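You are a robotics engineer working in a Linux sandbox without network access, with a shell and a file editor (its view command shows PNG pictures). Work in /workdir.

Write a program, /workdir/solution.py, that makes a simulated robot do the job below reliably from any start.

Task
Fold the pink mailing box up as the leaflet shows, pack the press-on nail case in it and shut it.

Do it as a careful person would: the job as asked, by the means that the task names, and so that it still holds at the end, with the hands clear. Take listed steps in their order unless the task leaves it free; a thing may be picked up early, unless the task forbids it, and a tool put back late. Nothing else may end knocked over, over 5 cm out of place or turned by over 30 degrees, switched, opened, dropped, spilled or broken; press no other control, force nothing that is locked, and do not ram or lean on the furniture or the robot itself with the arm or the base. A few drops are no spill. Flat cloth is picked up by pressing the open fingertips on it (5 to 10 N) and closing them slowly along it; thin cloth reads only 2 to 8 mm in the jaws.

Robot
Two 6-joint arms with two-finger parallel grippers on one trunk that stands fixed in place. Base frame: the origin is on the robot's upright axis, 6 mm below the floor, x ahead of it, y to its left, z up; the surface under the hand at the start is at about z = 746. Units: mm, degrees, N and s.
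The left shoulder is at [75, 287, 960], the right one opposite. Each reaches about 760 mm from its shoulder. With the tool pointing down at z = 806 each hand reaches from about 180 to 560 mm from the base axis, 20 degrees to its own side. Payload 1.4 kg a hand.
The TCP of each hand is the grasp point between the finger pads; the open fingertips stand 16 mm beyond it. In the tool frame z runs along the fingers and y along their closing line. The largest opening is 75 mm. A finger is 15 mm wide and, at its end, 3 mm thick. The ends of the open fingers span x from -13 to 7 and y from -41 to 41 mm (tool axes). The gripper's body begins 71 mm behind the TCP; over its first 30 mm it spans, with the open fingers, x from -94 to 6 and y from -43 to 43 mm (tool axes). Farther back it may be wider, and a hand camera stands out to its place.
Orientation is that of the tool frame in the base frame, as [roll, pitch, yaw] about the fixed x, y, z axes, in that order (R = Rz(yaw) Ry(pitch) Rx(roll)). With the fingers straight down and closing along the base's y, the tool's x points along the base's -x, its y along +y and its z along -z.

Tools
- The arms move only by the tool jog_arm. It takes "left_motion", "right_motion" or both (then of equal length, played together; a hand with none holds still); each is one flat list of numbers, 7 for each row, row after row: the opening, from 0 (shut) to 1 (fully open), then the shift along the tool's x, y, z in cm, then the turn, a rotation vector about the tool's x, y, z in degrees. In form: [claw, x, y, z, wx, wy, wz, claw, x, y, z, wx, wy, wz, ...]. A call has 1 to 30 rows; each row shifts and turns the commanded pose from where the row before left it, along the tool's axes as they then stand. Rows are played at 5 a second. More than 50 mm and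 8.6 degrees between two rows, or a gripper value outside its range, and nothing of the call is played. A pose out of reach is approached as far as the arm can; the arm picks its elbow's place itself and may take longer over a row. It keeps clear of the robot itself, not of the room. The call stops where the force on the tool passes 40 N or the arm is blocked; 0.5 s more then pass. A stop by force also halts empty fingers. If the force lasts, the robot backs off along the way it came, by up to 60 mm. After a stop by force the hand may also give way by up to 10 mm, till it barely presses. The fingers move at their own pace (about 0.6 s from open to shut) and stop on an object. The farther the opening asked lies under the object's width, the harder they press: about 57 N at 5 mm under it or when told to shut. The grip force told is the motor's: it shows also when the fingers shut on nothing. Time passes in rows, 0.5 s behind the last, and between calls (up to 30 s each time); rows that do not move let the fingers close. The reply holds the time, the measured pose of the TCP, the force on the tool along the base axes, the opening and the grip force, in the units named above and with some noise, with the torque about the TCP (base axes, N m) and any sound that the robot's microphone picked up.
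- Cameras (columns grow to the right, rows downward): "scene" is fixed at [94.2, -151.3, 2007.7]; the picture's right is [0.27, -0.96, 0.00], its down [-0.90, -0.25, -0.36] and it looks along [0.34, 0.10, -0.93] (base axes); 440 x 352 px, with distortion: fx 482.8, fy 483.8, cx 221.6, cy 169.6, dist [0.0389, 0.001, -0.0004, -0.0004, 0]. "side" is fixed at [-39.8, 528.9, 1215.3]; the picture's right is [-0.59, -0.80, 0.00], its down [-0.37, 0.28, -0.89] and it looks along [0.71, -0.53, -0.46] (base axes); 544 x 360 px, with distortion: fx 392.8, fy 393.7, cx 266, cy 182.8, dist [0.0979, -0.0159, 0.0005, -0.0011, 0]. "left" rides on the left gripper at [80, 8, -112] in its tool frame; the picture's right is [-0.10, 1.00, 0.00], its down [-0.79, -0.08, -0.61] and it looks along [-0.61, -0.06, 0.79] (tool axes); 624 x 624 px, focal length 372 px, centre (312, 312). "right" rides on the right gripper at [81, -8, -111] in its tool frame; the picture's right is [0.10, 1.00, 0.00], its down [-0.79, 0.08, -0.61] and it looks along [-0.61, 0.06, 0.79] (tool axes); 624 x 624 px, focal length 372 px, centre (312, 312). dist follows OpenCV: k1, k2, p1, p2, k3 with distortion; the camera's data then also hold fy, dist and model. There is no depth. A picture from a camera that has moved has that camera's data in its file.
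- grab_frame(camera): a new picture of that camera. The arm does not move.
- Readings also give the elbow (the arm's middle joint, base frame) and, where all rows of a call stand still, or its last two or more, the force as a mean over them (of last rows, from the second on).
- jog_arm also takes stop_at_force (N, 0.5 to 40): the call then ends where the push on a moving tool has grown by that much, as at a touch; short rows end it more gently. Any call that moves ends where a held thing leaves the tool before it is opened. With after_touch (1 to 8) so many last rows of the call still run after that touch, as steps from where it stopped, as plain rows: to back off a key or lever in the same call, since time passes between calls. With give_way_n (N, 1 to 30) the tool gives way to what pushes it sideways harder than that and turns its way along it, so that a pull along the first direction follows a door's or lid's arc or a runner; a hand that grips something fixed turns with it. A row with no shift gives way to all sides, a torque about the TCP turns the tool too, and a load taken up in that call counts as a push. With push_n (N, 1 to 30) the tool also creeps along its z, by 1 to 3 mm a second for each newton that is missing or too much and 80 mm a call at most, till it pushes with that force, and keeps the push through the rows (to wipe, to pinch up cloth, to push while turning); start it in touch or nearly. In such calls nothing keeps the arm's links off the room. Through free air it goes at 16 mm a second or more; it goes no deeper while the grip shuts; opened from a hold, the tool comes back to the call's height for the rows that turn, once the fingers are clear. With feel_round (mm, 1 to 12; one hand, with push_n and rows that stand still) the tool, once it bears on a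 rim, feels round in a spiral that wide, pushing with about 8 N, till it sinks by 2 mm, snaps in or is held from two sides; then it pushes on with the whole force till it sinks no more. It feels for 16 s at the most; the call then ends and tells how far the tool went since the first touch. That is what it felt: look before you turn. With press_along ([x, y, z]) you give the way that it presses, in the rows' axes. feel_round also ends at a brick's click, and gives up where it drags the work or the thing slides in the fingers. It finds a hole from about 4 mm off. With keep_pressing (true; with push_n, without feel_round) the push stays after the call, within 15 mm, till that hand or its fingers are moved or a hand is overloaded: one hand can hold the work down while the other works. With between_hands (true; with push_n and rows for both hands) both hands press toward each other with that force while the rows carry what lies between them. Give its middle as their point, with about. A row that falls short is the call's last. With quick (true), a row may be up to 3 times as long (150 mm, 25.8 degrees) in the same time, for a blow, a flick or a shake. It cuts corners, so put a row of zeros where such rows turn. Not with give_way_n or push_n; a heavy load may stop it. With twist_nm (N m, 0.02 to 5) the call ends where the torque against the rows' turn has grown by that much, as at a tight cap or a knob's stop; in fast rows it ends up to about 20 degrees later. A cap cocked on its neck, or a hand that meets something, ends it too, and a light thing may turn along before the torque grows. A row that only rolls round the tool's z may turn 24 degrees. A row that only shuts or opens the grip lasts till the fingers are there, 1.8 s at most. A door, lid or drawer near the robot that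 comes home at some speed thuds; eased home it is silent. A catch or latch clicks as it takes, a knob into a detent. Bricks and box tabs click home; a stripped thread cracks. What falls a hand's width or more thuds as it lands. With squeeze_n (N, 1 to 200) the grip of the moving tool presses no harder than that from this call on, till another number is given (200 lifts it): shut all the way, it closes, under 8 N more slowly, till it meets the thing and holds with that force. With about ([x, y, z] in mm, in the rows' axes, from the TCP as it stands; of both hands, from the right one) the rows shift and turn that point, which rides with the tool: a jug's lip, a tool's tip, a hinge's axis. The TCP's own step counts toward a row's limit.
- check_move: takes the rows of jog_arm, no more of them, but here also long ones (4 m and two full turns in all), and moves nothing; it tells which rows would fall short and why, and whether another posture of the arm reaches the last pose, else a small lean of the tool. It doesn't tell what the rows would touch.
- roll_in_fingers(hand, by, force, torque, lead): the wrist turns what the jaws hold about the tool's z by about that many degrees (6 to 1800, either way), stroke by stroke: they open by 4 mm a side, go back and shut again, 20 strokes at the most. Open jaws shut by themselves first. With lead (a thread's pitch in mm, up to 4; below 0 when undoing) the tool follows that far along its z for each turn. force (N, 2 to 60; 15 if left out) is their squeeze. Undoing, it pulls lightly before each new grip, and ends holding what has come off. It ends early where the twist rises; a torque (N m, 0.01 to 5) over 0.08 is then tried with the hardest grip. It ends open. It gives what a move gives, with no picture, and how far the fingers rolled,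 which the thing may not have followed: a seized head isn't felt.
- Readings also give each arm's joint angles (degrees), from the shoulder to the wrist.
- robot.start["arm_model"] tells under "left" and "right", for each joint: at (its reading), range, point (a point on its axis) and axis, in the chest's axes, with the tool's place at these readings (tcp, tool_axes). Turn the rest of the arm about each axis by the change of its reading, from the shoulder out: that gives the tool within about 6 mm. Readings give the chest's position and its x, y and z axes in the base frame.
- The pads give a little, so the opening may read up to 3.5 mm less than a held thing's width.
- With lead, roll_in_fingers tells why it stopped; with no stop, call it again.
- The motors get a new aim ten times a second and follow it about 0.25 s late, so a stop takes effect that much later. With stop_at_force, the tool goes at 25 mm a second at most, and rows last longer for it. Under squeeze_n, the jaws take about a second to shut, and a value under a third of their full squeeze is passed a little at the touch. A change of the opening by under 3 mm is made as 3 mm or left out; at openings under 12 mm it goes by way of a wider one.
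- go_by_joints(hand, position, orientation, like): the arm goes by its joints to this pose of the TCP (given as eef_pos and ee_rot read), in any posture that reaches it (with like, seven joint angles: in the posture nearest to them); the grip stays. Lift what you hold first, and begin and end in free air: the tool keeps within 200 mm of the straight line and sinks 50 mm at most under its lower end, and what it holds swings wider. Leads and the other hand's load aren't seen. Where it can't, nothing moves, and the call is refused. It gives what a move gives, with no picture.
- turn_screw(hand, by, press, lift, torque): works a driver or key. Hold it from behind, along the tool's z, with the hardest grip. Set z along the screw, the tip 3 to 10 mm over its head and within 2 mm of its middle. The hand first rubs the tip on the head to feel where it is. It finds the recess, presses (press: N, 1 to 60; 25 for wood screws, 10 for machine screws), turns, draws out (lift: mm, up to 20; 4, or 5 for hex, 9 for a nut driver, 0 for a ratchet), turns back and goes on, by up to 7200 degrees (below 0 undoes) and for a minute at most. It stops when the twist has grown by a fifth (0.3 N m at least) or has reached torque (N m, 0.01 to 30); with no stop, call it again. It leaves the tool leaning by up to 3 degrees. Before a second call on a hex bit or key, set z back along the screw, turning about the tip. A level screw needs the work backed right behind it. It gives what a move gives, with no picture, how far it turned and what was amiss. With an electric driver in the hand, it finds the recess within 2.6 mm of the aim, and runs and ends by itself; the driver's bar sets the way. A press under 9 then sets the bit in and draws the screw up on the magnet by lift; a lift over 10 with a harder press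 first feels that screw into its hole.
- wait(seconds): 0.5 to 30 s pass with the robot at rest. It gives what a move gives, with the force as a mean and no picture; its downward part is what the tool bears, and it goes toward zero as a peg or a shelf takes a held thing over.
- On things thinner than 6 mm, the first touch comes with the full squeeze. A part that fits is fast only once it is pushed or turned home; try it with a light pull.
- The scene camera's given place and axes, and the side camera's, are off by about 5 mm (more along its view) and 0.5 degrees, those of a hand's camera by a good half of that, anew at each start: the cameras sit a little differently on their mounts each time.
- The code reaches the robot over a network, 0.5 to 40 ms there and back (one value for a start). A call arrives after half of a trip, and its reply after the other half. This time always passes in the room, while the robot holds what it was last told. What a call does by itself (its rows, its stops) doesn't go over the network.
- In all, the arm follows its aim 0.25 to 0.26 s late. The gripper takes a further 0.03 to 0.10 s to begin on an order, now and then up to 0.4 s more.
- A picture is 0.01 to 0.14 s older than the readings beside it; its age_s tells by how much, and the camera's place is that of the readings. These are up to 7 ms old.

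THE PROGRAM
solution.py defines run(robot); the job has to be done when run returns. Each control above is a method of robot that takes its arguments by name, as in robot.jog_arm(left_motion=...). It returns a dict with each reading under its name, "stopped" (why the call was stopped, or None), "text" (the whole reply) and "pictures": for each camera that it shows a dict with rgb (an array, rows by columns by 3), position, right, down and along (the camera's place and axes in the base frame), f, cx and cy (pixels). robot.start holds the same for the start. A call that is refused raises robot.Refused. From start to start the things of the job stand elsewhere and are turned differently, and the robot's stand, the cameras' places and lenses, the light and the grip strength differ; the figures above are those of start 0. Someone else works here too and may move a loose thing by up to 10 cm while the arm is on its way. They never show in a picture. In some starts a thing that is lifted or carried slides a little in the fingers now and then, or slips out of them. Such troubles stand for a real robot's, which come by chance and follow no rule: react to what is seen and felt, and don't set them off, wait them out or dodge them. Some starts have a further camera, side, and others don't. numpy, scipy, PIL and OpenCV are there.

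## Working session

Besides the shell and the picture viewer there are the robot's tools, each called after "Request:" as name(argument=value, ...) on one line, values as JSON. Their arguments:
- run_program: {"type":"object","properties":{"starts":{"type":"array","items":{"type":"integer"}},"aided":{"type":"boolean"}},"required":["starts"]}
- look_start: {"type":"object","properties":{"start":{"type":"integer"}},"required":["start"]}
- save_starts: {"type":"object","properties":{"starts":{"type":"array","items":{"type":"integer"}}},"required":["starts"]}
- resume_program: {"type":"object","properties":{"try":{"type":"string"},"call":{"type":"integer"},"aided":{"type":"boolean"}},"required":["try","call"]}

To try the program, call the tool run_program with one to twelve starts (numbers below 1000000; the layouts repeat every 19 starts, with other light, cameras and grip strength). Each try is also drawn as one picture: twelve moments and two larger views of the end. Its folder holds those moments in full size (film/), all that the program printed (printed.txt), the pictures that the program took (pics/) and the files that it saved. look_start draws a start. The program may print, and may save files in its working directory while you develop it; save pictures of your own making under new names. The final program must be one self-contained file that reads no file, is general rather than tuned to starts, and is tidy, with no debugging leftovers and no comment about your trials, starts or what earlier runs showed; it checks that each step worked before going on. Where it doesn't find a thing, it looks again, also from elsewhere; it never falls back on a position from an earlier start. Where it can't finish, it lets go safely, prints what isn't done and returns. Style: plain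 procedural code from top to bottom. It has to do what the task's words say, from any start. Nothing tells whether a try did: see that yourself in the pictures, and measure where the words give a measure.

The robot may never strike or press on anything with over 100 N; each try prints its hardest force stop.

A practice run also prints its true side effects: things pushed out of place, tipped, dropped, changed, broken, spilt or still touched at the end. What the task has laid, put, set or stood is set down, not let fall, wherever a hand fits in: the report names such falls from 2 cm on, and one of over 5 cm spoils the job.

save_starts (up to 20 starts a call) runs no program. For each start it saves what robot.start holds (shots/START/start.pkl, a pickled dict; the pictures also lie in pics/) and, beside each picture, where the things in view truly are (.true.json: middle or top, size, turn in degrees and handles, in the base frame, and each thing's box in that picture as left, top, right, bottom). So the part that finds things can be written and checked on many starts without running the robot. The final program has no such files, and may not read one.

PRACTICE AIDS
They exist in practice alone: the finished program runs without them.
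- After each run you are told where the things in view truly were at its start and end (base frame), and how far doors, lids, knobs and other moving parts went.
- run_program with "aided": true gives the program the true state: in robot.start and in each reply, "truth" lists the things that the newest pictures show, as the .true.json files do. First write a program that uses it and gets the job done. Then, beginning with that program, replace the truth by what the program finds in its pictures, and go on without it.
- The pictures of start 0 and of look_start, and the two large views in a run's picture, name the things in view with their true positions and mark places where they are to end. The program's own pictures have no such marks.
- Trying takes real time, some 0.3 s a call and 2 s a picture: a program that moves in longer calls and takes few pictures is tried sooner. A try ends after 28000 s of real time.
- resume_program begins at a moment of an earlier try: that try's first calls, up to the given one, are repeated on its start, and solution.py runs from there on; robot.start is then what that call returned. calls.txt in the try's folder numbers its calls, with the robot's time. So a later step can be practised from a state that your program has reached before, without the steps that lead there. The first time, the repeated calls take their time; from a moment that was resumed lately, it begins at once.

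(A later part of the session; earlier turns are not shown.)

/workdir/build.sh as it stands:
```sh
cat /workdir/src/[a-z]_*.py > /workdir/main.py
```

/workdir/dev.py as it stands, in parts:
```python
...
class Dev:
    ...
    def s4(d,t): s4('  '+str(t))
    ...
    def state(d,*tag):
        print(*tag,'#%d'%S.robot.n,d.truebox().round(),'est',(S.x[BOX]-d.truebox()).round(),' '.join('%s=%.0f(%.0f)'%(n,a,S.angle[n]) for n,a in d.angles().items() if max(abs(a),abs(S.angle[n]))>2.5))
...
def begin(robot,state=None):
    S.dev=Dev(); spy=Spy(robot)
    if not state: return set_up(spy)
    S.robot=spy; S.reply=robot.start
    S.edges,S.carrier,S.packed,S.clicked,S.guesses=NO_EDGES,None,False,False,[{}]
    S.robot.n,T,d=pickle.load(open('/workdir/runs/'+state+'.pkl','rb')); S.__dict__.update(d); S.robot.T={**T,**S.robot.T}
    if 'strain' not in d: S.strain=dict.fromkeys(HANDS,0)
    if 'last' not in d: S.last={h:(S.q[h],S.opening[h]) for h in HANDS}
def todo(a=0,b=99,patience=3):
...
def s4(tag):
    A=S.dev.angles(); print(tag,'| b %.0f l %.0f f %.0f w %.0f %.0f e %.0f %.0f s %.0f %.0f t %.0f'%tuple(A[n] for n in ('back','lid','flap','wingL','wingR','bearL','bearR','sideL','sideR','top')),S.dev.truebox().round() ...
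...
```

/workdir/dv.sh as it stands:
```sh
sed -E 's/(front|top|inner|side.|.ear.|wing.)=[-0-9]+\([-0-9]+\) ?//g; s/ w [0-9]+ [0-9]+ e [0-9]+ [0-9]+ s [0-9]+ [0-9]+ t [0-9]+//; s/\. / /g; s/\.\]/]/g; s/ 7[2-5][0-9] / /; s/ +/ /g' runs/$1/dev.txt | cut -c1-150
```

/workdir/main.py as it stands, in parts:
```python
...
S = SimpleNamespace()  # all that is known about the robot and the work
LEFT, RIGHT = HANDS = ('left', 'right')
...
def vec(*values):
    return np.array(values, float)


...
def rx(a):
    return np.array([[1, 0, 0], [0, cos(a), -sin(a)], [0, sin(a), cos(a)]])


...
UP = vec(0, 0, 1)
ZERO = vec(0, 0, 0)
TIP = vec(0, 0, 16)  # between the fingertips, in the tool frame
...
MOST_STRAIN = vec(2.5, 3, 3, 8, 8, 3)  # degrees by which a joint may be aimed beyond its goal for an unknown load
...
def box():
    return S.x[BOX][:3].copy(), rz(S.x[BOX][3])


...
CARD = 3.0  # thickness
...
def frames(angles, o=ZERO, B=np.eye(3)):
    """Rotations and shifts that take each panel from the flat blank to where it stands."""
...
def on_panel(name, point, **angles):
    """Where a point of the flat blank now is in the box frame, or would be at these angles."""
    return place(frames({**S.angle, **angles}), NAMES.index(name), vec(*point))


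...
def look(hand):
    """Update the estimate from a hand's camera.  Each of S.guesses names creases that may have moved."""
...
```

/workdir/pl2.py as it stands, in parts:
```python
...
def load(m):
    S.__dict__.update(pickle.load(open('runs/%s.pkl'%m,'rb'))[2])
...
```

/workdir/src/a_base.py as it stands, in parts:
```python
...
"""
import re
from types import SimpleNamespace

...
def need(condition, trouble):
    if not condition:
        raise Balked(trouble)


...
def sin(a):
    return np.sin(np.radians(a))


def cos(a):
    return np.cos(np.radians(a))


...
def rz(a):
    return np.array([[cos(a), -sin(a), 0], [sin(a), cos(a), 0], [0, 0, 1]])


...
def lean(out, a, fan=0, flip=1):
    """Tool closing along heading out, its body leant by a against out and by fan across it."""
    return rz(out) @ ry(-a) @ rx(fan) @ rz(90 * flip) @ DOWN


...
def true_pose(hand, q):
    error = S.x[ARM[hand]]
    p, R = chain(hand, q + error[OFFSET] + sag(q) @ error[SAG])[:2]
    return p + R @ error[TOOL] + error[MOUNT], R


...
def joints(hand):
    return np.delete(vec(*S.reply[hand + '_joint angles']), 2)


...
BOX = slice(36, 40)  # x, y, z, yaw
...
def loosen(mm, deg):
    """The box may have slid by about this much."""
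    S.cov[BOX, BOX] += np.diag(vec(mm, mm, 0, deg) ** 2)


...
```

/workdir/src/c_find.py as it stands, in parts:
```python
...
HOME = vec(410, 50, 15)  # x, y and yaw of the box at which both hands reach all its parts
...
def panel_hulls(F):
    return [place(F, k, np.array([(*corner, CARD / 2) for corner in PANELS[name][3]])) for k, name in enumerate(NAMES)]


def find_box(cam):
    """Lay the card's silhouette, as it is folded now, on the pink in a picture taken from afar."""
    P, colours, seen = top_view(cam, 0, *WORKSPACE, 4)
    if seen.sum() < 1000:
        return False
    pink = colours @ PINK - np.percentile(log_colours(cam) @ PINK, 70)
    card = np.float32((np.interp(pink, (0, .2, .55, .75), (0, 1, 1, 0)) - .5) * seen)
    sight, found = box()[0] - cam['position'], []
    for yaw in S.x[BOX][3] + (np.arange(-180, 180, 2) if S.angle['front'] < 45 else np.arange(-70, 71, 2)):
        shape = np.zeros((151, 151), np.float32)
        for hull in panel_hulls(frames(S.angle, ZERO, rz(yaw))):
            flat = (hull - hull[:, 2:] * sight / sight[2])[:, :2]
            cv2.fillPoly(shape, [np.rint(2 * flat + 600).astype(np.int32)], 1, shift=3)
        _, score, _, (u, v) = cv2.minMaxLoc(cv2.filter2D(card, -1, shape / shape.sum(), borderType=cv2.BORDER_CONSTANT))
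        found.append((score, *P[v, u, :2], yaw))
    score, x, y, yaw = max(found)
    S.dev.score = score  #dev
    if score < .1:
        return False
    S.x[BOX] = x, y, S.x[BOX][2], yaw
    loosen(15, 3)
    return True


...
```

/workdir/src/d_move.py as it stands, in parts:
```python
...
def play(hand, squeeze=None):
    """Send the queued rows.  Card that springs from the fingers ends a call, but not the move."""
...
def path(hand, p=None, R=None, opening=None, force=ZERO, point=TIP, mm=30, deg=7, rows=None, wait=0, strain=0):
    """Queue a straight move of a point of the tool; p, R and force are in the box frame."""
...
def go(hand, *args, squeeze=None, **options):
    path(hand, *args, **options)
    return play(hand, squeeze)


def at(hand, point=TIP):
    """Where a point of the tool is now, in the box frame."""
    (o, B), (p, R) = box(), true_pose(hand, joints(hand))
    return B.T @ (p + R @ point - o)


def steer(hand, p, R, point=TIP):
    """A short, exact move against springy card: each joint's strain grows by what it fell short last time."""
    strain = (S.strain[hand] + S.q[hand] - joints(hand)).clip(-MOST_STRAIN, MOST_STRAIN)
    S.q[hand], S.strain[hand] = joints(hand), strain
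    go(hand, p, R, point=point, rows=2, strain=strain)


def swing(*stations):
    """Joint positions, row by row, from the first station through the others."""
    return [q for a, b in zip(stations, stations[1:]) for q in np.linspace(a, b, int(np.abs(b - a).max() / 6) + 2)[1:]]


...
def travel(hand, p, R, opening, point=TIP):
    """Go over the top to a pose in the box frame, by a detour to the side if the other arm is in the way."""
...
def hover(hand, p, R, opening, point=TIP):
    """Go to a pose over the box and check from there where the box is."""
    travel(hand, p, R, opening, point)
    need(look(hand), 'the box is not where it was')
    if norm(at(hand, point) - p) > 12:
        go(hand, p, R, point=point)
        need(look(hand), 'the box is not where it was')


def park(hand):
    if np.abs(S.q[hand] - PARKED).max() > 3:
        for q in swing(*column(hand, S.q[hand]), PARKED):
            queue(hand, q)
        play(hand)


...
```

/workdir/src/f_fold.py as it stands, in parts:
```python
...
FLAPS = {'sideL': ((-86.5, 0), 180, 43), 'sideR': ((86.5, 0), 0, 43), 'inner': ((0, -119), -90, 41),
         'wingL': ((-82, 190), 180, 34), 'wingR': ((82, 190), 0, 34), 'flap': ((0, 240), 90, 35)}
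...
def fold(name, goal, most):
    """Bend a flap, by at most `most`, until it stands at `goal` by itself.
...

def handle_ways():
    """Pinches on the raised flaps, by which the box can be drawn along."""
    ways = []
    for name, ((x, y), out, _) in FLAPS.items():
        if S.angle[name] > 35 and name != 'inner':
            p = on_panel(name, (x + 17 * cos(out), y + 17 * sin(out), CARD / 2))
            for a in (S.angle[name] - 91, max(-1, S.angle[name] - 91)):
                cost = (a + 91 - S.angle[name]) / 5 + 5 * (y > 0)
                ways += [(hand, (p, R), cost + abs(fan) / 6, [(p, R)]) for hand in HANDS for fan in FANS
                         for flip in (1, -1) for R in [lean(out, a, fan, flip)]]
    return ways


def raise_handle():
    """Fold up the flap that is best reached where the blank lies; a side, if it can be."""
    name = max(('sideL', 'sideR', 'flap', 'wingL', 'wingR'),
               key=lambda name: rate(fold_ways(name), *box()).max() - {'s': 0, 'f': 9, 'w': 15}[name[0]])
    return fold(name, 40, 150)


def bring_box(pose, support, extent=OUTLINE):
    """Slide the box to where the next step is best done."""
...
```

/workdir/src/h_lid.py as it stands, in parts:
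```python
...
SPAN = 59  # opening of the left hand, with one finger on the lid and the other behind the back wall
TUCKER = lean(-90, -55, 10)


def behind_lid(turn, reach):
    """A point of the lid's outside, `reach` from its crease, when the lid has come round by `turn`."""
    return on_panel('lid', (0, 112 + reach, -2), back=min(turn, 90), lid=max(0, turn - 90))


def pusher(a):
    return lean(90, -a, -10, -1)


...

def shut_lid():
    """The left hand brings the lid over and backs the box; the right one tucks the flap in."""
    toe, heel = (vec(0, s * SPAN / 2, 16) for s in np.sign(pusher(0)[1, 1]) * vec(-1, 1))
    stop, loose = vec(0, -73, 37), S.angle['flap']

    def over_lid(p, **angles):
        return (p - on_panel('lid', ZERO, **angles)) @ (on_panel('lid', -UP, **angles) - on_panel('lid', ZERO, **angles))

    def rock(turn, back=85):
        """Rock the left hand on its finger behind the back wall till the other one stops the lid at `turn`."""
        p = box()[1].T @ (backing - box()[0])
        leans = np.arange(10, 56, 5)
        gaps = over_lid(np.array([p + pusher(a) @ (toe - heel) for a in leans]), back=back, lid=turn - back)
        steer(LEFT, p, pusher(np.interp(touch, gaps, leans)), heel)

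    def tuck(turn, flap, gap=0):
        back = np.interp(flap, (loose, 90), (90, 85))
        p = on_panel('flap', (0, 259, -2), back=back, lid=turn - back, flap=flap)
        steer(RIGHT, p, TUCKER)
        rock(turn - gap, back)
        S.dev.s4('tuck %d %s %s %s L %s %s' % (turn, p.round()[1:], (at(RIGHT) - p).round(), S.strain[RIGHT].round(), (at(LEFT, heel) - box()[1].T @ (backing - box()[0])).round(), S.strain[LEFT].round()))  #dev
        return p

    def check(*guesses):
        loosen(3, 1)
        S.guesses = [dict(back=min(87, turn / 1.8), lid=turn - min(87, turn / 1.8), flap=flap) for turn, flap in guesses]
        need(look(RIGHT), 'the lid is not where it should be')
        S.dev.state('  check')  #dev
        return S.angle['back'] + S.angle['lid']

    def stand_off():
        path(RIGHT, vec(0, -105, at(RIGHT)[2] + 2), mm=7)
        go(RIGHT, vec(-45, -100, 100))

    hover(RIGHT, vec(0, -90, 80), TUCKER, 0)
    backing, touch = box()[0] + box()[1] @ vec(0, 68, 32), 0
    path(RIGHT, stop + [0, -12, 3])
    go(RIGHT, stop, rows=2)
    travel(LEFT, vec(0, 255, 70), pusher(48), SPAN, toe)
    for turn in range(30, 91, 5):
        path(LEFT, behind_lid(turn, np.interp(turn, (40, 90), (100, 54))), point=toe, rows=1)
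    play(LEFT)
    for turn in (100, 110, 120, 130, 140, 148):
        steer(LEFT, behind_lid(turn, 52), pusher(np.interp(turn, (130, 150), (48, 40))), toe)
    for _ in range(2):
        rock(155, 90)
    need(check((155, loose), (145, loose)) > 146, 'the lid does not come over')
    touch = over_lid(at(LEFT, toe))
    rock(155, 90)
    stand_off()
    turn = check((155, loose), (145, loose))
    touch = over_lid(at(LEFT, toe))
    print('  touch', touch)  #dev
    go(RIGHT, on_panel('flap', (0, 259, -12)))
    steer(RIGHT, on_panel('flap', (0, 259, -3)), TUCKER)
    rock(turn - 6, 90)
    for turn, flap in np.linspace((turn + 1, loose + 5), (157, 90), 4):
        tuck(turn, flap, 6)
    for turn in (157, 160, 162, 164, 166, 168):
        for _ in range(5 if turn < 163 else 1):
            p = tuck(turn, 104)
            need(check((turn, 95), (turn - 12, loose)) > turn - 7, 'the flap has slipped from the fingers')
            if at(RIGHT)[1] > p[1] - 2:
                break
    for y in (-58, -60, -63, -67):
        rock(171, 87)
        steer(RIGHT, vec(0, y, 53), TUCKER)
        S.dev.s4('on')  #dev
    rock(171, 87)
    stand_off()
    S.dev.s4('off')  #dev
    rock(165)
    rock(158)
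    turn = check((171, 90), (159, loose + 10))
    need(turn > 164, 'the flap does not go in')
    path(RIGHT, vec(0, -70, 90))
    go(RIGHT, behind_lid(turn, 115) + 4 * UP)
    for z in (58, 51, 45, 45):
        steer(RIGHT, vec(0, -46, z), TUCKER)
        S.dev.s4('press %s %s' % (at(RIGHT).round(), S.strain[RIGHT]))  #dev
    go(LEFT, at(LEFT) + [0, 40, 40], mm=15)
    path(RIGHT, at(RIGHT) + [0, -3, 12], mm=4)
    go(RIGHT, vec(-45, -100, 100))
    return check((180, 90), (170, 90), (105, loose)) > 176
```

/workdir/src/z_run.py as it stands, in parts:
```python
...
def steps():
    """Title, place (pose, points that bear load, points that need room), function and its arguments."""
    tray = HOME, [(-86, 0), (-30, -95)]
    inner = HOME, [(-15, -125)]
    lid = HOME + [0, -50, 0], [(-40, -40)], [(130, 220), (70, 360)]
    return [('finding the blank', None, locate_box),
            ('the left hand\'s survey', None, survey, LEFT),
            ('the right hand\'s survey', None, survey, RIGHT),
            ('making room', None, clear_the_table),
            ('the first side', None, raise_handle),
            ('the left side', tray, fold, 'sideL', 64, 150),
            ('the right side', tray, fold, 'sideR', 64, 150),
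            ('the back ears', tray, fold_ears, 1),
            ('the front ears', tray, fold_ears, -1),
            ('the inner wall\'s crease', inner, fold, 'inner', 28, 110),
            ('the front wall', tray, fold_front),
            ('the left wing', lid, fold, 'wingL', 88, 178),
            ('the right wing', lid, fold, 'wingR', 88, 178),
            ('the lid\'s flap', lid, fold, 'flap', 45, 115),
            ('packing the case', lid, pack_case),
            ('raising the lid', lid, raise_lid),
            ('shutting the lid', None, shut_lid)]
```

Request:
resume_program(try="075_start9", call=400, aided=true)

```text
start 9: the program ran to its end; ended at 869 s after 74 calls; force stops 0; side effects: nail box lid is still touched; nail box flap is still touched; picture: runs/087_start9/film.png
truly, at the start (base frame, mm): pink mailing box middle [426.0, -8.0, 732.0], turned 30.0 degrees; press-on nail case middle [610.0, -260.0, 741.0], turned 13.0 degrees; pink mailing box inside top [425.0, -6.0, 733.0], turned 30.0 degrees; pink mailing box lid middle [337.0, 145.0, 732.0], turned to 0.0 degrees (shut 90.0, open 0.0); pink mailing box back wall middle [380.0, 71.0, 732.0], turned to -0.0 degrees (shut 90.0, open 0.0); pink mailing box left lid wing middle [251.0, 98.0, 732.0], turned to 0.0 degrees (shut 90.0, open 0.0); pink mailing box left back ear middle [287.0, 16.0, 732.0], turned to 0.0 degrees (shut 90.0, open 0.0); pink mailing box lid flap middle [297.0, 215.0, 732.0], turned to 0.0 degrees (shut 90.0, open 0.0); pink mailing box left side middle [332.0, -62.0, 732.0], turned to 0.0 degrees (shut 90.0, open 0.0); pink mailing box right lid wing middle [421.0, 196.0, 732.0], turned to 0.0 degrees (shut 90.0, open 0.0); pink mailing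 box right back ear middle [474.0, 124.0, 732.0], turned to 0.0 degrees (shut 90.0, open 0.0); pink mailing box right side middle [519.0, 47.0, 732.0], turned to 0.0 degrees (shut 90.0, open 0.0); pink mailing box front wall middle [471.0, -86.0, 732.0], turned to -0.0 degrees (shut 90.0, open 0.0); pink mailing box left front ear middle [379.0, -142.0, 732.0], turned to -0.0 degrees (shut 90.0, open 0.0); pink mailing box wall top middle [484.0, -108.0, 732.0], turned to -0.0 degrees (shut 90.0, open 0.0); pink mailing box right front ear middle [566.0, -34.0, 732.0], turned to -0.0 degrees (shut 90.0, open 0.0)
truly, at the end (base frame, mm): pink mailing box middle [419.0, -8.0, 732.0], turned 15.0 degrees; press-on nail case middle [418.0, -4.0, 744.0], turned 13.0 degrees; pink mailing box inside top [418.0, -6.0, 733.0], turned 15.0 degrees; pink mailing box lid flap middle [431.0, -55.0, 813.0], turned to 107.7 degrees (shut 90.0, open 0.0); pink mailing box wall top middle [436.0, -72.0, 775.0], turned to 81.0 degrees (shut 90.0, open 0.0); pink mailing box lid middle [416.0, 3.0, 803.0], turned to 64.3 degrees (shut 90.0, open 0.0); pink mailing box inner wall middle [435.0, -68.0, 755.0], turned to 97.9 degrees (shut 90.0, open 0.0); pink mailing box front wall middle [437.0, -75.0, 753.0], turned to 89.4 degrees (shut 90.0, open 0.0); pink mailing box back wall middle [401.0, 59.0, 753.0], turned to 89.9 degrees (shut 90.0, open 0.0); pink mailing box left back ear middle [342.0, 39.0, 753.0], turned to 90.5 degrees (shut 90.0, open 0.0); pink mailing box right front ear middle [494.0, -56.0, 754.0], turned to 89.5 degrees (shut 90.0, open 0.0); pink mailing box right back ear middle [462.0, 72.0, 754.0], turned to 89.6 degrees (shut 90.0, open 0.0); pink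 mailing box left lid wing middle [340.0, -27.0, 789.0], turned to 95.4 degrees (shut 90.0, open 0.0); pink mailing box right lid wing middle [495.0, 15.0, 790.0], turned to 96.9 degrees (shut 90.0, open 0.0); pink mailing box left side middle [336.0, -30.0, 753.0], turned to 91.4 degrees (shut 90.0, open 0.0); pink mailing box right side middle [503.0, 15.0, 753.0], turned to 88.8 degrees (shut 90.0, open 0.0)
truly, parts that move: pink mailing box lid turns from 90 (shut) to 0 (open) degrees: 0 at the start, 0 to 73.3 on the way, 64.3 at the end; pink mailing box back wall turns from 90 (shut) to 0 (open) degrees: -0 at the start, -0.6 to 90.8 on the way, 89.9 at the end; pink mailing box left lid wing turns from 90 (shut) to 0 (open) degrees: 0 at the start, 0 to 95.4 on the way, 95.4 at the end; pink mailing box left back ear turns from 90 (shut) to 0 (open) degrees: 0 at the start, 0 to 94.4 on the way, 90.5 at the end; pink mailing box lid flap turns from 90 (shut) to 0 (open) degrees: 0 at the start, 0 to 121.8 on the way, 107.7 at the end; pink mailing box left side turns from 90 (shut) to 0 (open) degrees: 0 at the start, 0 to 91.4 on the way, 91.4 at the end; pink mailing box right lid wing turns from 90 (shut) to 0 (open) degrees: 0 at the start, 0 to 97.1 on the way, 96.9 at the end; pink mailing box right back ear turns from 90 (shut) to 0 (open) degrees: 0 at the start, 0 to 93.9 on the way, 89.6 at the end
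Trouble with shutting the lid: the flap has slipped from the fingers
end | b 90 l 64 f 108 w 95 97 e 90 90 s 91 89 t 81 [419.  -8. 730.  15.]
```

```bash
cd /workdir && sh dv.sh 087_start9 | tail -n +8 | grep -v look | sed -E 's/-0\b/0/g'
```

```text
 check #437 [410 -3 14] est [3 1 1 1] back=91(89) lid=61(64) flap=49(49) 
 check #440 [410 -3 14] est [ 5 -1 1 0] back=91(91) lid=63(62) flap=49(51) 
 touch 0.16733882017430954
 tuck 154 [-65 93] [-2 0 1] [0 0 -1 1 0 0] L [-1 2 -2] [ 0 0 -1 1 0 -1] | b 91 l 63 f 50 [409 -2 14]
 tuck 155 [-63 88] [2 0 2] [0 0 -1 0 0 0] L [0 1 1] [ 0 0 0 0 0 0] | b 91 l 65 f 54 [410 2 15]
 tuck 156 [-60 83] [ 1 -2 1] [0 0 -1 1 1 0] L [-2 1 -2] [ 0 1 0 0 0 0] | b 91 l 66 f 60 [410 2 15]
 tuck 157 [-56 78] [ 1 -2 -1] [ 0 0 -1 0 1 0] L [-2 1 -1] [ 0 1 -1 0 0 0] | b 90 l 68 f 72 [410 2 15]
 tuck 157 [-52 76] [ 2 -2 0] [ 0 0 -1 1 0 0] L [-1 2 0] [ 0 0 -1 -1 0 0] | b 88 l 70 f 79 [410 3 15]
 check #454 [410 3 15] est [ 3 0 1 0] back=88(89) lid=70(69) flap=79(95) 
 tuck 157 [-52 76] [ 0 -4 -2] [ 1 0 0 0 0 0] L [-1 4 -2] [ 0 1 -1 -1 -1 0] | b 84 l 73 f 89 [410 3 16]
 check #457 [410 3 16] est [ 3 0 1 0] back=84(87) lid=73(70) flap=89(95) 
 tuck 157 [-52 76] [ 8 -2 3] [ 1 0 0 0 -1 0] L [-1 4 -2] [ 1 1 -1 -2 -1 1] | b 84 l 73 f 89 [410 3 16]
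 check #460 [410 3 16] est [ 2 1 1 0] back=84(87) lid=73(70) flap=89(95) 
 tuck 157 [-52 76] [-7 -1 -6] [ 1 0 1 0 -1 0] L [-1 3 -2] [ 1 1 -2 -2 -1 1] | b 84 l 73 f 102 [410 3 16]
 check #463 [410 3 16] est [ 3 1 1 0] back=84(85) lid=73(72) flap=102(95) 
 tuck 160 [-53 70] [ 5 0 0] [ 1 0 0 0 -1 1] L [ 2 0 0] [ 1 1 -2 -3 -2 1] | b 84 l 73 f 113 [415 -1 16]
 check #466 [415 -1 16] est [2 2 1 0] back=84(86) lid=73(71) flap=113(95) 
 tuck 162 [-54 65] [-3 3 0] [ 1 0 0 1 -2 0] L [ 4 -8 5] [ 1 1 -1 -3 -1 1] | b 86 l 69 f 122 [418 -7 15]
 check #469 [418 -7 15] est [2 2 1 0] back=86(87) lid=69(68) flap=122(47) 
 tuck 164 [-54 61] [-1 1 0] [ 1 0 0 0 -2 0] L [ 5 -9 7] [ 1 1 -1 -2 -1 1] | b 90 l 64 f 108 [419 -8 15]
 check #472 [419 -8 15] est [3 1 1 0] back=90(90) lid=64(65) flap=108(47) 
Trouble with shutting the lid: the flap has slipped from the fingers
 trouble #472 [419 -8 15] est [3 1 1 0] back=90(90) lid=64(65) flap=108(47) 
end | b 90 l 64 f 108 [419 -8 15]
```

```bash
cd /workdir && python3 - <<'EOF'
import pickle,numpy as np
np.set_printoptions(precision=1,suppress=True,linewidth=200)
L=pickle.load(open('runs/087_start9/log.pkl','rb'))
for r in L:
    if 448<=r['n']<=468: print(r['n'],np.delete(r['right_joint angles'],2),np.delete(r['left_joint angles'],2))
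EOF
```

```text
448 [11.5 45.5 95.4 25.4 33.7 12.8] [ 22.1  30.8 126.8 -12.1  63.9  44.5]
449 [11.5 45.5 95.5 25.4 33.7 12.7] [ 22.1  31.2 127.6 -13.5  63.7  44.8]
450 [12.  46.  96.  23.6 34.1 13.4] [ 22.1  31.2 127.6 -13.4  63.7  44.8]
451 [12.1 46.  96.1 23.5 34.2 13.5] [ 22.2  31.2 126.6 -11.5  63.7  44.8]
452 [12.6 46.1 96.2 22.8 34.5 14.2] [ 22.2  31.2 126.6 -11.4  63.8  44.8]
453 [12.7 46.1 96.2 22.7 34.6 14.2] [ 24.   30.7 123.2  -4.4  68.4  43.9]
455 [13.3 46.8 95.2 23.5 34.7 14.3] [ 24.   30.7 123.   -4.   68.7  43.9]
456 [13.5 46.9 95.  23.6 34.7 14.3] [ 23.1  30.6 125.5  -8.3  67.2  44.8]
458 [13.8 46.9 93.8 22.9 34.3 14.5] [ 23.1  30.6 125.5  -8.3  67.2  44.8]
459 [13.8 47.  93.8 22.9 34.3 14.5] [ 23.2  30.6 125.9  -9.1  67.2  45.2]
461 [13.9 47.  95.9 23.5 34.3 13.8] [ 23.2  30.6 125.9  -9.1  67.2  45.2]
462 [14.  47.  96.1 23.5 34.3 13.8] [ 23.2  30.6 125.8  -9.1  67.2  45.3]
464 [14.  48.1 94.4 21.9 34.3 14.3] [ 23.2  30.6 125.8  -9.1  67.2  45.3]
465 [14.  48.1 94.4 21.8 34.3 14.3] [ 24.1  30.8 123.2  -5.4  69.1  45.5]
467 [13.5 49.8 92.5 25.4 33.4 12.1] [ 24.2  30.8 123.1  -5.4  69.1  45.7]
468 [13.5 49.8 92.5 25.4 33.4 12.1] [ 25.8  30.9 120.   -1.5  71.7  45.4]
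```

```bash
cd /workdir && python3 - <<'EOF'
s=open('src/d_move.py').read()
a=s.index('def steer'); b=s.index('def swing')
s=s[:a]+'''def steer(hand, p, R, point=TIP):
    """A short move against springy card: each joint's strain grows with what it fell short last time."""
    strain = S.strain[hand] + .7 * (S.q[hand] - joints(hand))
    go(hand, p, R, point=point, rows=3, strain=strain.clip(-MOST_STRAIN, MOST_STRAIN))


'''+s[b:]
open('src/d_move.py','w').write(s)
s=open('src/h_lid.py').read()
i=s.index('def shut_lid')
s=s[:i]+'''def shut_lid():
    """The left hand brings the lid over and backs the box; the right one tucks the flap in."""
    toe, heel = (vec(0, s * SPAN / 2, 16) for s in np.sign(pusher(0)[1, 1]) * vec(-1, 1))
    backing, stop, loose = vec(0, 68, 32), vec(0, -73, 37), S.angle['flap']

    def over_lid(**angles):
        return (at(LEFT, toe) - on_panel('lid', ZERO, **angles)) @ (on_panel('lid', -UP, **angles) - on_panel('lid', ZERO, **angles))

    def rock(turn, back=85, push=0, down=0):
        """Rock the left hand on its finger behind the back wall till the other one stops the lid at `turn`."""
        R = rx(np.degrees((over_lid(back=back, lid=turn - back) - touch) / SPAN)) @ box()[1].T @ true_pose(LEFT, S.q[LEFT])[1]
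        go(LEFT, None, R, force=vec(0, -push, -down), point=heel, deg=2, strain=S.strain[LEFT])

    def tuck(turn, back, flap):
        p = on_panel('flap', (0, 259, -2), back=back, lid=turn - back, flap=flap)
        steer(RIGHT, p, TUCKER)
        S.dev.s4('tuck %d %s %s %s L %s' % (turn, p.round()[1:], (at(RIGHT) - p).round(), S.strain[RIGHT].round(), at(LEFT, heel).round()))  #dev
        return p

    def check(*guesses):
        loosen(3, 1)
        S.guesses = [dict(back=min(87, turn / 1.8), lid=turn - min(87, turn / 1.8), flap=flap) for turn, flap in guesses]
        need(look(RIGHT), 'the lid is not where it should be')
        S.dev.state('  check')  #dev
        return S.angle['back'] + S.angle['lid']

    def stand_off():
        path(RIGHT, vec(0, -105, at(RIGHT)[2] + 2), mm=7)
        go(RIGHT, vec(-45, -100, 100))

    hover(RIGHT, vec(0, -90, 80), TUCKER, 0)
    path(RIGHT, stop + [0, -12, 3])
    go(RIGHT, stop, rows=2)
    travel(LEFT, vec(0, 255, 70), pusher(48), SPAN, toe)
    for turn in range(30, 91, 5):
        path(LEFT, behind_lid(turn, np.interp(turn, (40, 90), (100, 54))), point=toe, rows=1)
    play(LEFT)
    for turn in (100, 110, 120, 130, 140, 148):
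        steer(LEFT, behind_lid(turn, 52), pusher(np.interp(turn, (130, 150), (48, 40))), toe)
    for _ in range(3):
        steer(LEFT, backing, pusher(38), heel)
    need(check((155, loose), (145, loose)) > 144, 'the lid does not come over')
    touch = over_lid()
    rock(155, S.angle['back'])
    stand_off()
    turn = check((155, loose), (145, loose))
    touch = over_lid()
    path(RIGHT, on_panel('flap', (0, 259, -15)))
    go(RIGHT, on_panel('flap', (0, 259, -3)), rows=3)
    rock(turn - 4, 87)
    for turn, back, flap in np.linspace((turn + 1, 90, loose + 5), (158, 86, 90), 4):
        tuck(turn, back, flap)
    goal = 158
    for count in range(14):
        rock(goal + (goal > 158), push=min(2.5, 1 + count / 2), down=1)
        p = tuck(goal, 85, 104)
        turn = check((goal, 95), (goal - 12, loose))
        need(turn > 152, 'the flap has slipped from the fingers')
        if turn > 166:
            break
        if at(RIGHT)[1] > p[1] - 2:
            goal = turn + 2.5
    for share in (1, .6, .3, 0):
        rock(171, 86, 2.5 * share, 2)
        go(RIGHT, vec(0, -66 + 8 * share, 53), strain=share * S.strain[RIGHT], rows=2)
        S.dev.s4('on')  #dev
    stand_off()
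    S.dev.s4('off')  #dev
    rock(158)
    turn = check((171, 90), (159, loose + 10))
    need(turn > 164, 'the flap does not go in')
    path(RIGHT, vec(0, -70, 90))
    go(RIGHT, behind_lid(turn, 115) + 4 * UP)
    for z in (58, 51, 45, 45):
        steer(RIGHT, vec(0, -46, z), TUCKER)
        S.dev.s4('press %s %s' % (at(RIGHT).round(), S.strain[RIGHT]))  #dev
    go(LEFT, at(LEFT) + [0, 40, 40], mm=15)
    path(RIGHT, at(RIGHT) + [0, -3, 12], mm=4)
    go(RIGHT, vec(-45, -100, 100))
    return check((180, 90), (170, 90), (105, loose)) > 176
'''
open('src/h_lid.py','w').write(s)
EOF
sh build.sh && python3 -c "import main"; sed -i "s#s/ +/ /g'#s/ +/ /g; s/-0\\\\b/0/g'#" dv.sh
```

```text
(no output)
```

Request:
resume_program(try="075_start9", call=400, aided=true)

```text
start 9: the program ran to its end; ended at 895 s after 95 calls; force stops 0; side effects: none; picture: runs/088_start9/film.png
truly, at the start (base frame, mm): pink mailing box middle [426.0, -8.0, 732.0], turned 30.0 degrees; press-on nail case middle [610.0, -260.0, 741.0], turned 13.0 degrees; pink mailing box inside top [425.0, -6.0, 733.0], turned 30.0 degrees; pink mailing box lid middle [337.0, 145.0, 732.0], turned to 0.0 degrees (shut 90.0, open 0.0); pink mailing box back wall middle [380.0, 71.0, 732.0], turned to -0.0 degrees (shut 90.0, open 0.0); pink mailing box left lid wing middle [251.0, 98.0, 732.0], turned to 0.0 degrees (shut 90.0, open 0.0); pink mailing box left back ear middle [287.0, 16.0, 732.0], turned to 0.0 degrees (shut 90.0, open 0.0); pink mailing box lid flap middle [297.0, 215.0, 732.0], turned to 0.0 degrees (shut 90.0, open 0.0); pink mailing box left side middle [332.0, -62.0, 732.0], turned to 0.0 degrees (shut 90.0, open 0.0); pink mailing box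 right lid wing middle [421.0, 196.0, 732.0], turned to 0.0 degrees (shut 90.0, open 0.0); pink mailing box right back ear middle [474.0, 124.0, 732.0], turned to 0.0 degrees (shut 90.0, open 0.0); pink mailing box right side middle [519.0, 47.0, 732.0], turned to 0.0 degrees (shut 90.0, open 0.0); pink mailing box front wall middle [471.0, -86.0, 732.0], turned to -0.0 degrees (shut 90.0, open 0.0); pink mailing box left front ear middle [379.0, -142.0, 732.0], turned to -0.0 degrees (shut 90.0, open 0.0); pink mailing box wall top middle [484.0, -108.0, 732.0], turned to -0.0 degrees (shut 90.0, open 0.0); pink mailing box right front ear middle [566.0, -34.0, 732.0], turned to -0.0 degrees (shut 90.0, open 0.0)
truly, at the end (base frame, mm): pink mailing box middle [417.0, 1.0, 732.0], turned 20.0 degrees; press-on nail case middle [417.0, 5.0, 744.0], turned 18.0 degrees; pink mailing box inside top [416.0, 3.0, 733.0], turned 20.0 degrees; pink mailing box back wall middle [393.0, 68.0, 753.0], turned to 87.1 degrees (shut 90.0, open 0.0); pink mailing box wall top middle [439.0, -61.0, 775.0], turned to 81.2 degrees (shut 90.0, open 0.0); pink mailing box left back ear middle [337.0, 43.0, 753.0], turned to 89.4 degrees (shut 90.0, open 0.0); pink mailing box front wall middle [440.0, -64.0, 753.0], turned to 89.4 degrees (shut 90.0, open 0.0); pink mailing box inner wall middle [438.0, -57.0, 755.0], turned to 97.8 degrees (shut 90.0, open 0.0); pink mailing box lid flap middle [436.0, -53.0, 756.0], turned to 86.1 degrees (shut 90.0, open 0.0); pink mailing box lid middle [414.0, 8.0, 774.0], turned to 93.4 degrees (shut 90.0, open 0.0); pink mailing box right back ear middle [453.0, 85.0, 754.0], turned to 89.5 degrees (shut 90.0, open 0.0); pink mailing box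 left lid wing middle [339.0, -22.0, 758.0], turned to 94.6 degrees (shut 90.0, open 0.0); pink mailing box left side middle [336.0, -28.0, 753.0], turned to 91.4 degrees (shut 90.0, open 0.0); pink mailing box right front ear middle [495.0, -40.0, 754.0], turned to 89.5 degrees (shut 90.0, open 0.0); pink mailing box right lid wing middle [491.0, 33.0, 758.0], turned to 95.6 degrees (shut 90.0, open 0.0); pink mailing box right side middle [499.0, 31.0, 753.0], turned to 89.2 degrees (shut 90.0, open 0.0)
truly, parts that move: pink mailing box lid turns from 90 (shut) to 0 (open) degrees: 0 at the start, 0 to 93.4 on the way, 93.4 at the end; pink mailing box back wall turns from 90 (shut) to 0 (open) degrees: -0 at the start, -0.5 to 90.8 on the way, 87.1 at the end; pink mailing box left lid wing turns from 90 (shut) to 0 (open) degrees: 0 at the start, 0 to 95.4 on the way, 94.6 at the end; pink mailing box left back ear turns from 90 (shut) to 0 (open) degrees: 0 at the start, 0 to 94.4 on the way, 89.4 at the end; pink mailing box lid flap turns from 90 (shut) to 0 (open) degrees: 0 at the start, 0 to 98.6 on the way, 86.1 at the end; pink mailing box left side turns from 90 (shut) to 0 (open) degrees: 0 at the start, 0 to 91.4 on the way, 91.4 at the end; pink mailing box right lid wing turns from 90 (shut) to 0 (open) degrees: 0 at the start, 0 to 97.1 on the way, 95.6 at the end; pink mailing box right back ear turns from 90 (shut) to 0 (open) degrees: 0 at the start, 0 to 94 on the way, 89.5 at the end
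end | b 87 l 93 f 86 w 95 96 e 89 90 s 91 89 t 81 [417.   1. 730.  19.]
```

```bash
cd /workdir && sh dv.sh 088_start9 | tail -n +8 | grep -v look
```

```text
 check #438 [410 -5 14] est [3 1 1 1] back=91(90) lid=60(61) flap=49(49) 
 check #441 [410 -5 14] est [ 5 0 1 1] back=91(92) lid=65(65) flap=49(47) 
 tuck 157 [-67 88] [-3 0 -1] [0 0 -1 0 0 0] L [-9 72 29] | b 91 l 66 f 53 [409 -6 15]
 tuck 157 [-65 83] [1 0 1] [ 0 0 -1 0 0 0] L [-9 72 29] | b 90 l 67 f 53 [411 -1 15]
 tuck 157 [-61 79] [ 1 -2 1] [ 0 0 0 0 1 0] L [-9 72 29] | b 90 l 68 f 59 [411 -1 15]
 tuck 158 [-57 76] [ 2 -3 0] [ 0 0 0 0 1 0] L [-9 73 29] | b 89 l 70 f 68 [412 -1 16]
 tuck 158 [-52 74] [ 2 -4 -1] [ 0 0 -1 0 0 0] L [-10 74 29] | b 86 l 74 f 72 [412 1 16]
 check #450 [412 1 16] est [ 2 0 1 0] back=86(88) lid=74(72) flap=72(95) 
 tuck 158 [-52 74] [ 2 -6 -1] [ 1 0 -1 0 0 0] L [-10 70 27] | b 85 l 75 f 78 [413 1 16]
 check #453 [413 1 16] est [2 1 1 0] back=85(88) lid=75(72) flap=78(95) 
 tuck 158 [-52 74] [ 1 -4 -1] [ 1 0 0 0 -1 0] L [-9 69 26] | b 84 l 74 f 86 [413 2 16]
 check #456 [413 2 16] est [2 1 1 1] back=84(87) lid=74(72) flap=86(95) 
 tuck 158 [-52 74] [ 4 -2 2] [ 1 0 0 -1 -1 0] L [-10 68 26] | b 84 l 74 f 89 [413 2 17]
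 check #459 [413 2 17] est [3 2 1 0] back=84(87) lid=74(71) flap=89(95) 
 tuck 158 [-52 74] [ 3 -1 2] [ 1 0 0 -1 -2 1] L [-11 67 26] | b 84 l 74 f 91 [413 3 17]
 check #462 [413 3 17] est [2 1 1 0] back=84(87) lid=74(71) flap=91(95) 
 tuck 158 [-52 74] [ 3 -1 0] [ 1 1 0 0 -2 1] L [-10 68 26] | b 84 l 73 f 95 [413 4 17]
 check #465 [413 4 17] est [3 1 1 0] back=84(87) lid=73(71) flap=95(95) 
 tuck 160 [-53 69] [-1 0 -1] [ 1 0 0 0 -2 1] L [-11 68 26] | b 85 l 76 f 96 [414 5 18]
 check #468 [414 5 18] est [2 1 1 0] back=85(86) lid=76(76) flap=96(96) 
 tuck 165 [-55 58] [0 -1 -2] [ 2 0 0 0 -1 1] L [-10 68 27] | b 85 l 80 f 96 [414 7 19]
 check #471 [414 7 19] est [2 1 1 1] back=85(88) lid=80(78) flap=96(95) 
 tuck 165 [-55 58] [-1 -2 -4] [ 2 0 0 0 -2 1] L [-10 66 27] | b 86 l 81 f 99 [414 7 19]
 check #474 [414 7 19] est [3 1 1 1] back=86(90) lid=81(77) flap=99(95) 
 on | b 86 l 84 f 92 [414 8 19]
 on | b 86 l 86 f 90 [414 8 19]
 on | b 86 l 86 f 90 [414 8 19]
 on | b 86 l 86 f 90 [414 8 19]
 off | b 86 l 86 f 90 [414 7 19]
 check #485 [417 1 20] est [ 4 -1 1 0] back=86(86) lid=86(88) flap=90(90) 
 press [ 0 -45 62] [0.2 0.3 0.6 0.5 0 0.4] | b 86 l 86 f 90 [417 1 20]
 press [ 3 -45 53] [0.3 0.5 0.5 0.2 0.3 0.2] | b 87 l 90 f 88 [417 1 19]
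 press [ 3 -46 47] [0.3 0.4 0 0.1 0.6 0 ] | b 87 l 93 f 87 [417 1 19]
 press [ 3 -45 46] [0.3 0.2 0.7 0.4 0.9 0.3] | b 87 l 93 f 86 [417 1 19]
 check #493 [417 1 19] est [ 3 -2 1 1] back=87(88) lid=93(93) flap=86(90) 
 MARK s16 493
 done shutting the lid #493 [417 1 19] est [ 3 -2 1 1] back=87(88) lid=93(93) flap=86(90) 
end | b 87 l 93 f 86 [417 1 19]
```

```bash
cd /workdir && ls runs/088_start9/film | tail -4; python3 - <<'EOF'
import cv2
im=cv2.imread('runs/088_start9/film.png'); print(im.shape)
h=im.shape[0]; c=im[int(h*.58):]; cv2.imwrite('tmp/a.png',cv2.resize(c,None,fx=.7,fy=.7))
EOF
```

```text
08_862s.png
09_862s.png
10_895s.png
11_895s.png
(1000, 1280, 3)
```

View /workdir/tmp/a.png

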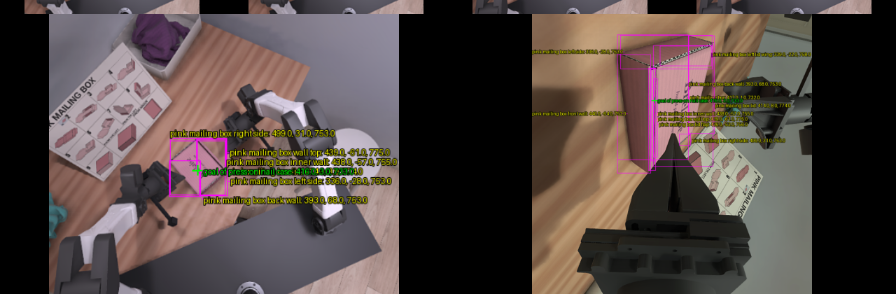

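```bash
cd /workdir && python3 - <<'EOF'
s=open('src/h_lid.py').read()
i=s.index('def shut_lid')
s=s[:i]+'''def lid_turn():
    return S.angle['back'] + S.angle['lid']


def lid_guesses(*guesses):
    return [dict(back=back, lid=turn - back, flap=flap) for turn, flap in guesses
            for back in [np.interp(turn, (34, 84, 104, 150), (34, 50, 51, 87))]]


def look_at_lid(*guesses):
    """How far the lid has come round, given guesses at that and at the flap's angle."""
    loosen(3, 1)
    S.guesses = lid_guesses(*guesses)
    seen = look(RIGHT)
    S.guesses = lid_guesses(*LET_GO)
    need(seen, 'the lid is not where it should be')
    S.dev.state('  check')  #dev
    return lid_turn()


def stand_off():
    path(RIGHT, at(RIGHT) * [1, 0, 1] + [0, -105, 2], mm=7)
    go(RIGHT, vec(-45, -100, 100))


def tuck_flap():
    """The left hand brings the lid over and backs the box; the right one leads the flap in behind the front wall."""
    toe, heel = (vec(0, s * SPAN / 2, 16) for s in np.sign(pusher(0)[1, 1]) * vec(-1, 1))
    stop, loose = vec(0, -73, 37), S.angle['flap']

    def over_lid(**angles):
        origin = on_panel('lid', ZERO, **angles)
        return (at(LEFT, toe) - origin) @ (on_panel('lid', -UP, **angles) - origin)

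    def rock(turn, back=85, push=0, down=0):
        """Rock the left hand on its finger behind the back wall till the other one stops the lid at `turn`."""
        change = rx(np.degrees((over_lid(back=back, lid=turn - back) - touch) / SPAN))
        R = change @ box()[1].T @ true_pose(LEFT, S.q[LEFT])[1]
        go(LEFT, None, R, force=vec(0, -push, -down), point=heel, deg=2, strain=S.strain[LEFT])

    def tuck(turn, back, flap):
        p = on_panel('flap', (x, 259, -2), back=back, lid=turn - back, flap=flap)
        steer(RIGHT, p, TUCKER)
        S.dev.s4('tuck %d %s %s %s L %s' % (turn, p.round()[1:], (at(RIGHT) - p).round(), S.strain[RIGHT].round(), at(LEFT, heel).round()))  #dev
        return p

    # The right fingers keep the box from sliding while the lid comes over.
    hover(RIGHT, vec(0, -90, 80), TUCKER, 0)
    S.guesses = lid_guesses(*LET_GO)
    path(RIGHT, stop + [0, -12, 3])
    go(RIGHT, stop, rows=2)
    travel(LEFT, vec(0, 255, 70), pusher(48), SPAN, toe)
    for turn in range(30, 91, 5):
        path(LEFT, behind_lid(turn, np.interp(turn, (40, 90), (100, 54))), point=toe, rows=1)
    play(LEFT)
    for turn in (100, 110, 120, 130, 140, 148):
        steer(LEFT, behind_lid(turn, 52), pusher(np.interp(turn, (130, 150), (48, 40))), toe)
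    for _ in range(3):
        steer(LEFT, vec(0, 68, 32), pusher(38), heel)
    need(look_at_lid((155, loose), (145, loose)) > 144, 'the lid does not come over')
    touch = over_lid()
    rock(155, S.angle['back'])
    stand_off()
    turn = look_at_lid((155, loose), (145, loose))
    need(turn > 148, 'the lid does not stay down')

    # The right fingers take the lid over by its flap, bend the flap under and go down with it.
    touch, x = over_lid(), at(LEFT, heel)[0]
    path(RIGHT, on_panel('flap', (x, 259, -15)))
    go(RIGHT, on_panel('flap', (x, 259, -3)), rows=3)
    rock(turn - 4, 87)
    for angles in np.linspace((turn + 1, 90, loose + 5), (158, 86, 90), 4):
        tuck(*angles)
    goal = 158
    for count in range(16):
        rock(goal + (goal > 158), push=min(2.5, 1 + count / 2), down=1)
        p = tuck(goal, 85, 108)
        turn = look_at_lid((goal, 95), (goal - 12, loose))
        need(turn > 152, 'the flap has slipped from the fingers')
        if turn > 166:
            break
        if at(RIGHT)[1] > p[1] - 2.5:
            goal = turn + 2.5
    for share in (1, .6, .3, 0):
        rock(171, 86, 2.5 * share, 2)
        go(RIGHT, vec(x, -66 + 8 * share, 53), strain=share * S.strain[RIGHT], rows=2)
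    stand_off()
    S.dev.s4('off')  #dev
    rock(158)
    need(look_at_lid((171, 90), (159, loose + 10)) > 164, 'the flap does not go in')
    go(LEFT, at(LEFT) + [0, 40, 40], mm=15)


def shut_lid():
    """Tuck the flap in, press the lid down and see that it stays."""
    if lid_turn() < 164:
        bring_box(*LID_PLACE)
        tuck_flap()
    park(LEFT)
    hover(RIGHT, vec(-45, -100, 100), TUCKER, 0)
    need(lid_turn() > 164, 'the lid has sprung open')
    S.guesses = lid_guesses(*LET_GO)
    path(RIGHT, vec(0, -70, 95))
    go(RIGHT, behind_lid(lid_turn(), 115) + 4 * UP)
    for z in (58, 51, 45, 45, 45):
        steer(RIGHT, vec(0, -46, z), TUCKER)
        S.dev.s4('press %s %s' % (at(RIGHT).round(), S.strain[RIGHT]))  #dev
    path(RIGHT, at(RIGHT) + [0, -3, 12], mm=4)
    go(RIGHT, vec(-45, -100, 100), wait=15)
    return look_at_lid(*LET_GO) > 177
'''
s=s.replace("TUCKER = lean(-90, -55, 10)\n","""TUCKER = lean(-90, -55, 10)
LET_GO = (34, 50), (84, 50), (104, 35), (104, 60), (171, 90), (180, 88)  # how lid and flap may stand by themselves
LID_PLACE = HOME + [0, -50, 0], [(-40, -40)], [(130, 220), (70, 360)]
""")
open('src/h_lid.py','w').write(s)

s=open('src/z_run.py').read()
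s=s.replace("    lid = HOME + [0, -50, 0], [(-40, -40)], [(130, 220), (70, 360)]\n","").replace("', lid, ","', LID_PLACE, ")
open('src/z_run.py','w').write(s)

s=open('src/f_fold.py').read()
a=s.index('def handle_ways'); b=s.index('def raise_handle')
s=s[:a]+'''def handle_ways():
    """Pinches by which the box can be drawn along: on the raised flaps, or on the front wall once the lid is up."""
    handles = []
    for name, ((x, y), out, _) in FLAPS.items():
        if S.angle[name] > 35 and name != 'inner':
            p, a = on_panel(name, (x + 17 * cos(out), y + 17 * sin(out), CARD / 2)), S.angle[name] - 91
            handles += [(p, out, tilt, (tilt - a) / 5 + 5 * (y > 0)) for tilt in (a, max(-1, a))]
    if S.angle['back'] > 15:
        handles = [(vec(0, -65.5, 22), -90, 0, 0)]
    return [(hand, (p, R), cost + abs(fan) / 6, [(p, R)]) for p, out, a, cost in handles
            for hand in HANDS for fan in FANS for flip in (1, -1) for R in [lean(out, a, fan, flip)]]


'''+s[b:]
s=s.replace("    return fold(name, 40, 150)","    return fold(name, 40, 115)")
open('src/f_fold.py','w').write(s)

s=open('src/c_find.py').read()
a=s.index("    for yaw in S.x[BOX][3] + (np.arange(-180"); b=s.index("    S.dev.score = score")
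s=s[:a]+'''    turns = np.arange(-180, 180, 2) if S.angle['front'] < 45 else np.arange(-70, 71, 2)
    for yaw, guess in itertools.product(S.x[BOX][3] + turns, S.guesses):
        shape = np.zeros((151, 151), np.float32)
        for hull in panel_hulls(frames({**S.angle, **guess}, ZERO, rz(yaw))):
            flat = (hull - hull[:, 2:] * sight / sight[2])[:, :2]
            cv2.fillPoly(shape, [np.rint(2 * flat + 600).astype(np.int32)], 1, shift=3)
        _, match, _, (u, v) = cv2.minMaxLoc(cv2.filter2D(card, -1, shape, borderType=cv2.BORDER_CONSTANT))
        found.append((match, match / shape.sum(), *P[v, u, :2], yaw))
    _, score, x, y, yaw = max(found)
'''+s[b:]
open('src/c_find.py','w').write(s)
s=open('src/a_base.py').read()
s=s.replace("import re\n","import itertools\nimport re\n")
open('src/a_base.py','w').write(s)
s=open('src/d_move.py').read()
s=s.replace('''    travel(hand, p, R, opening, point)
    need(look(hand), 'the box is not where it was')
    if norm''','''    travel(hand, p, R, opening, point)
    need(look(hand), 'the box is not where it was')
    if norm''')
open('src/d_move.py','w').write(s)
EOF
cat > solution.py <<'EOF'
import sys; sys.path.insert(0,'/workdir')
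from dev import *
@guard
def run(robot):
    begin(robot); todo(0,99,3); park(LEFT); park(RIGHT); s4('end')
EOF
sh build.sh && python3 -c "import main"; nproc
```

```text
2
```

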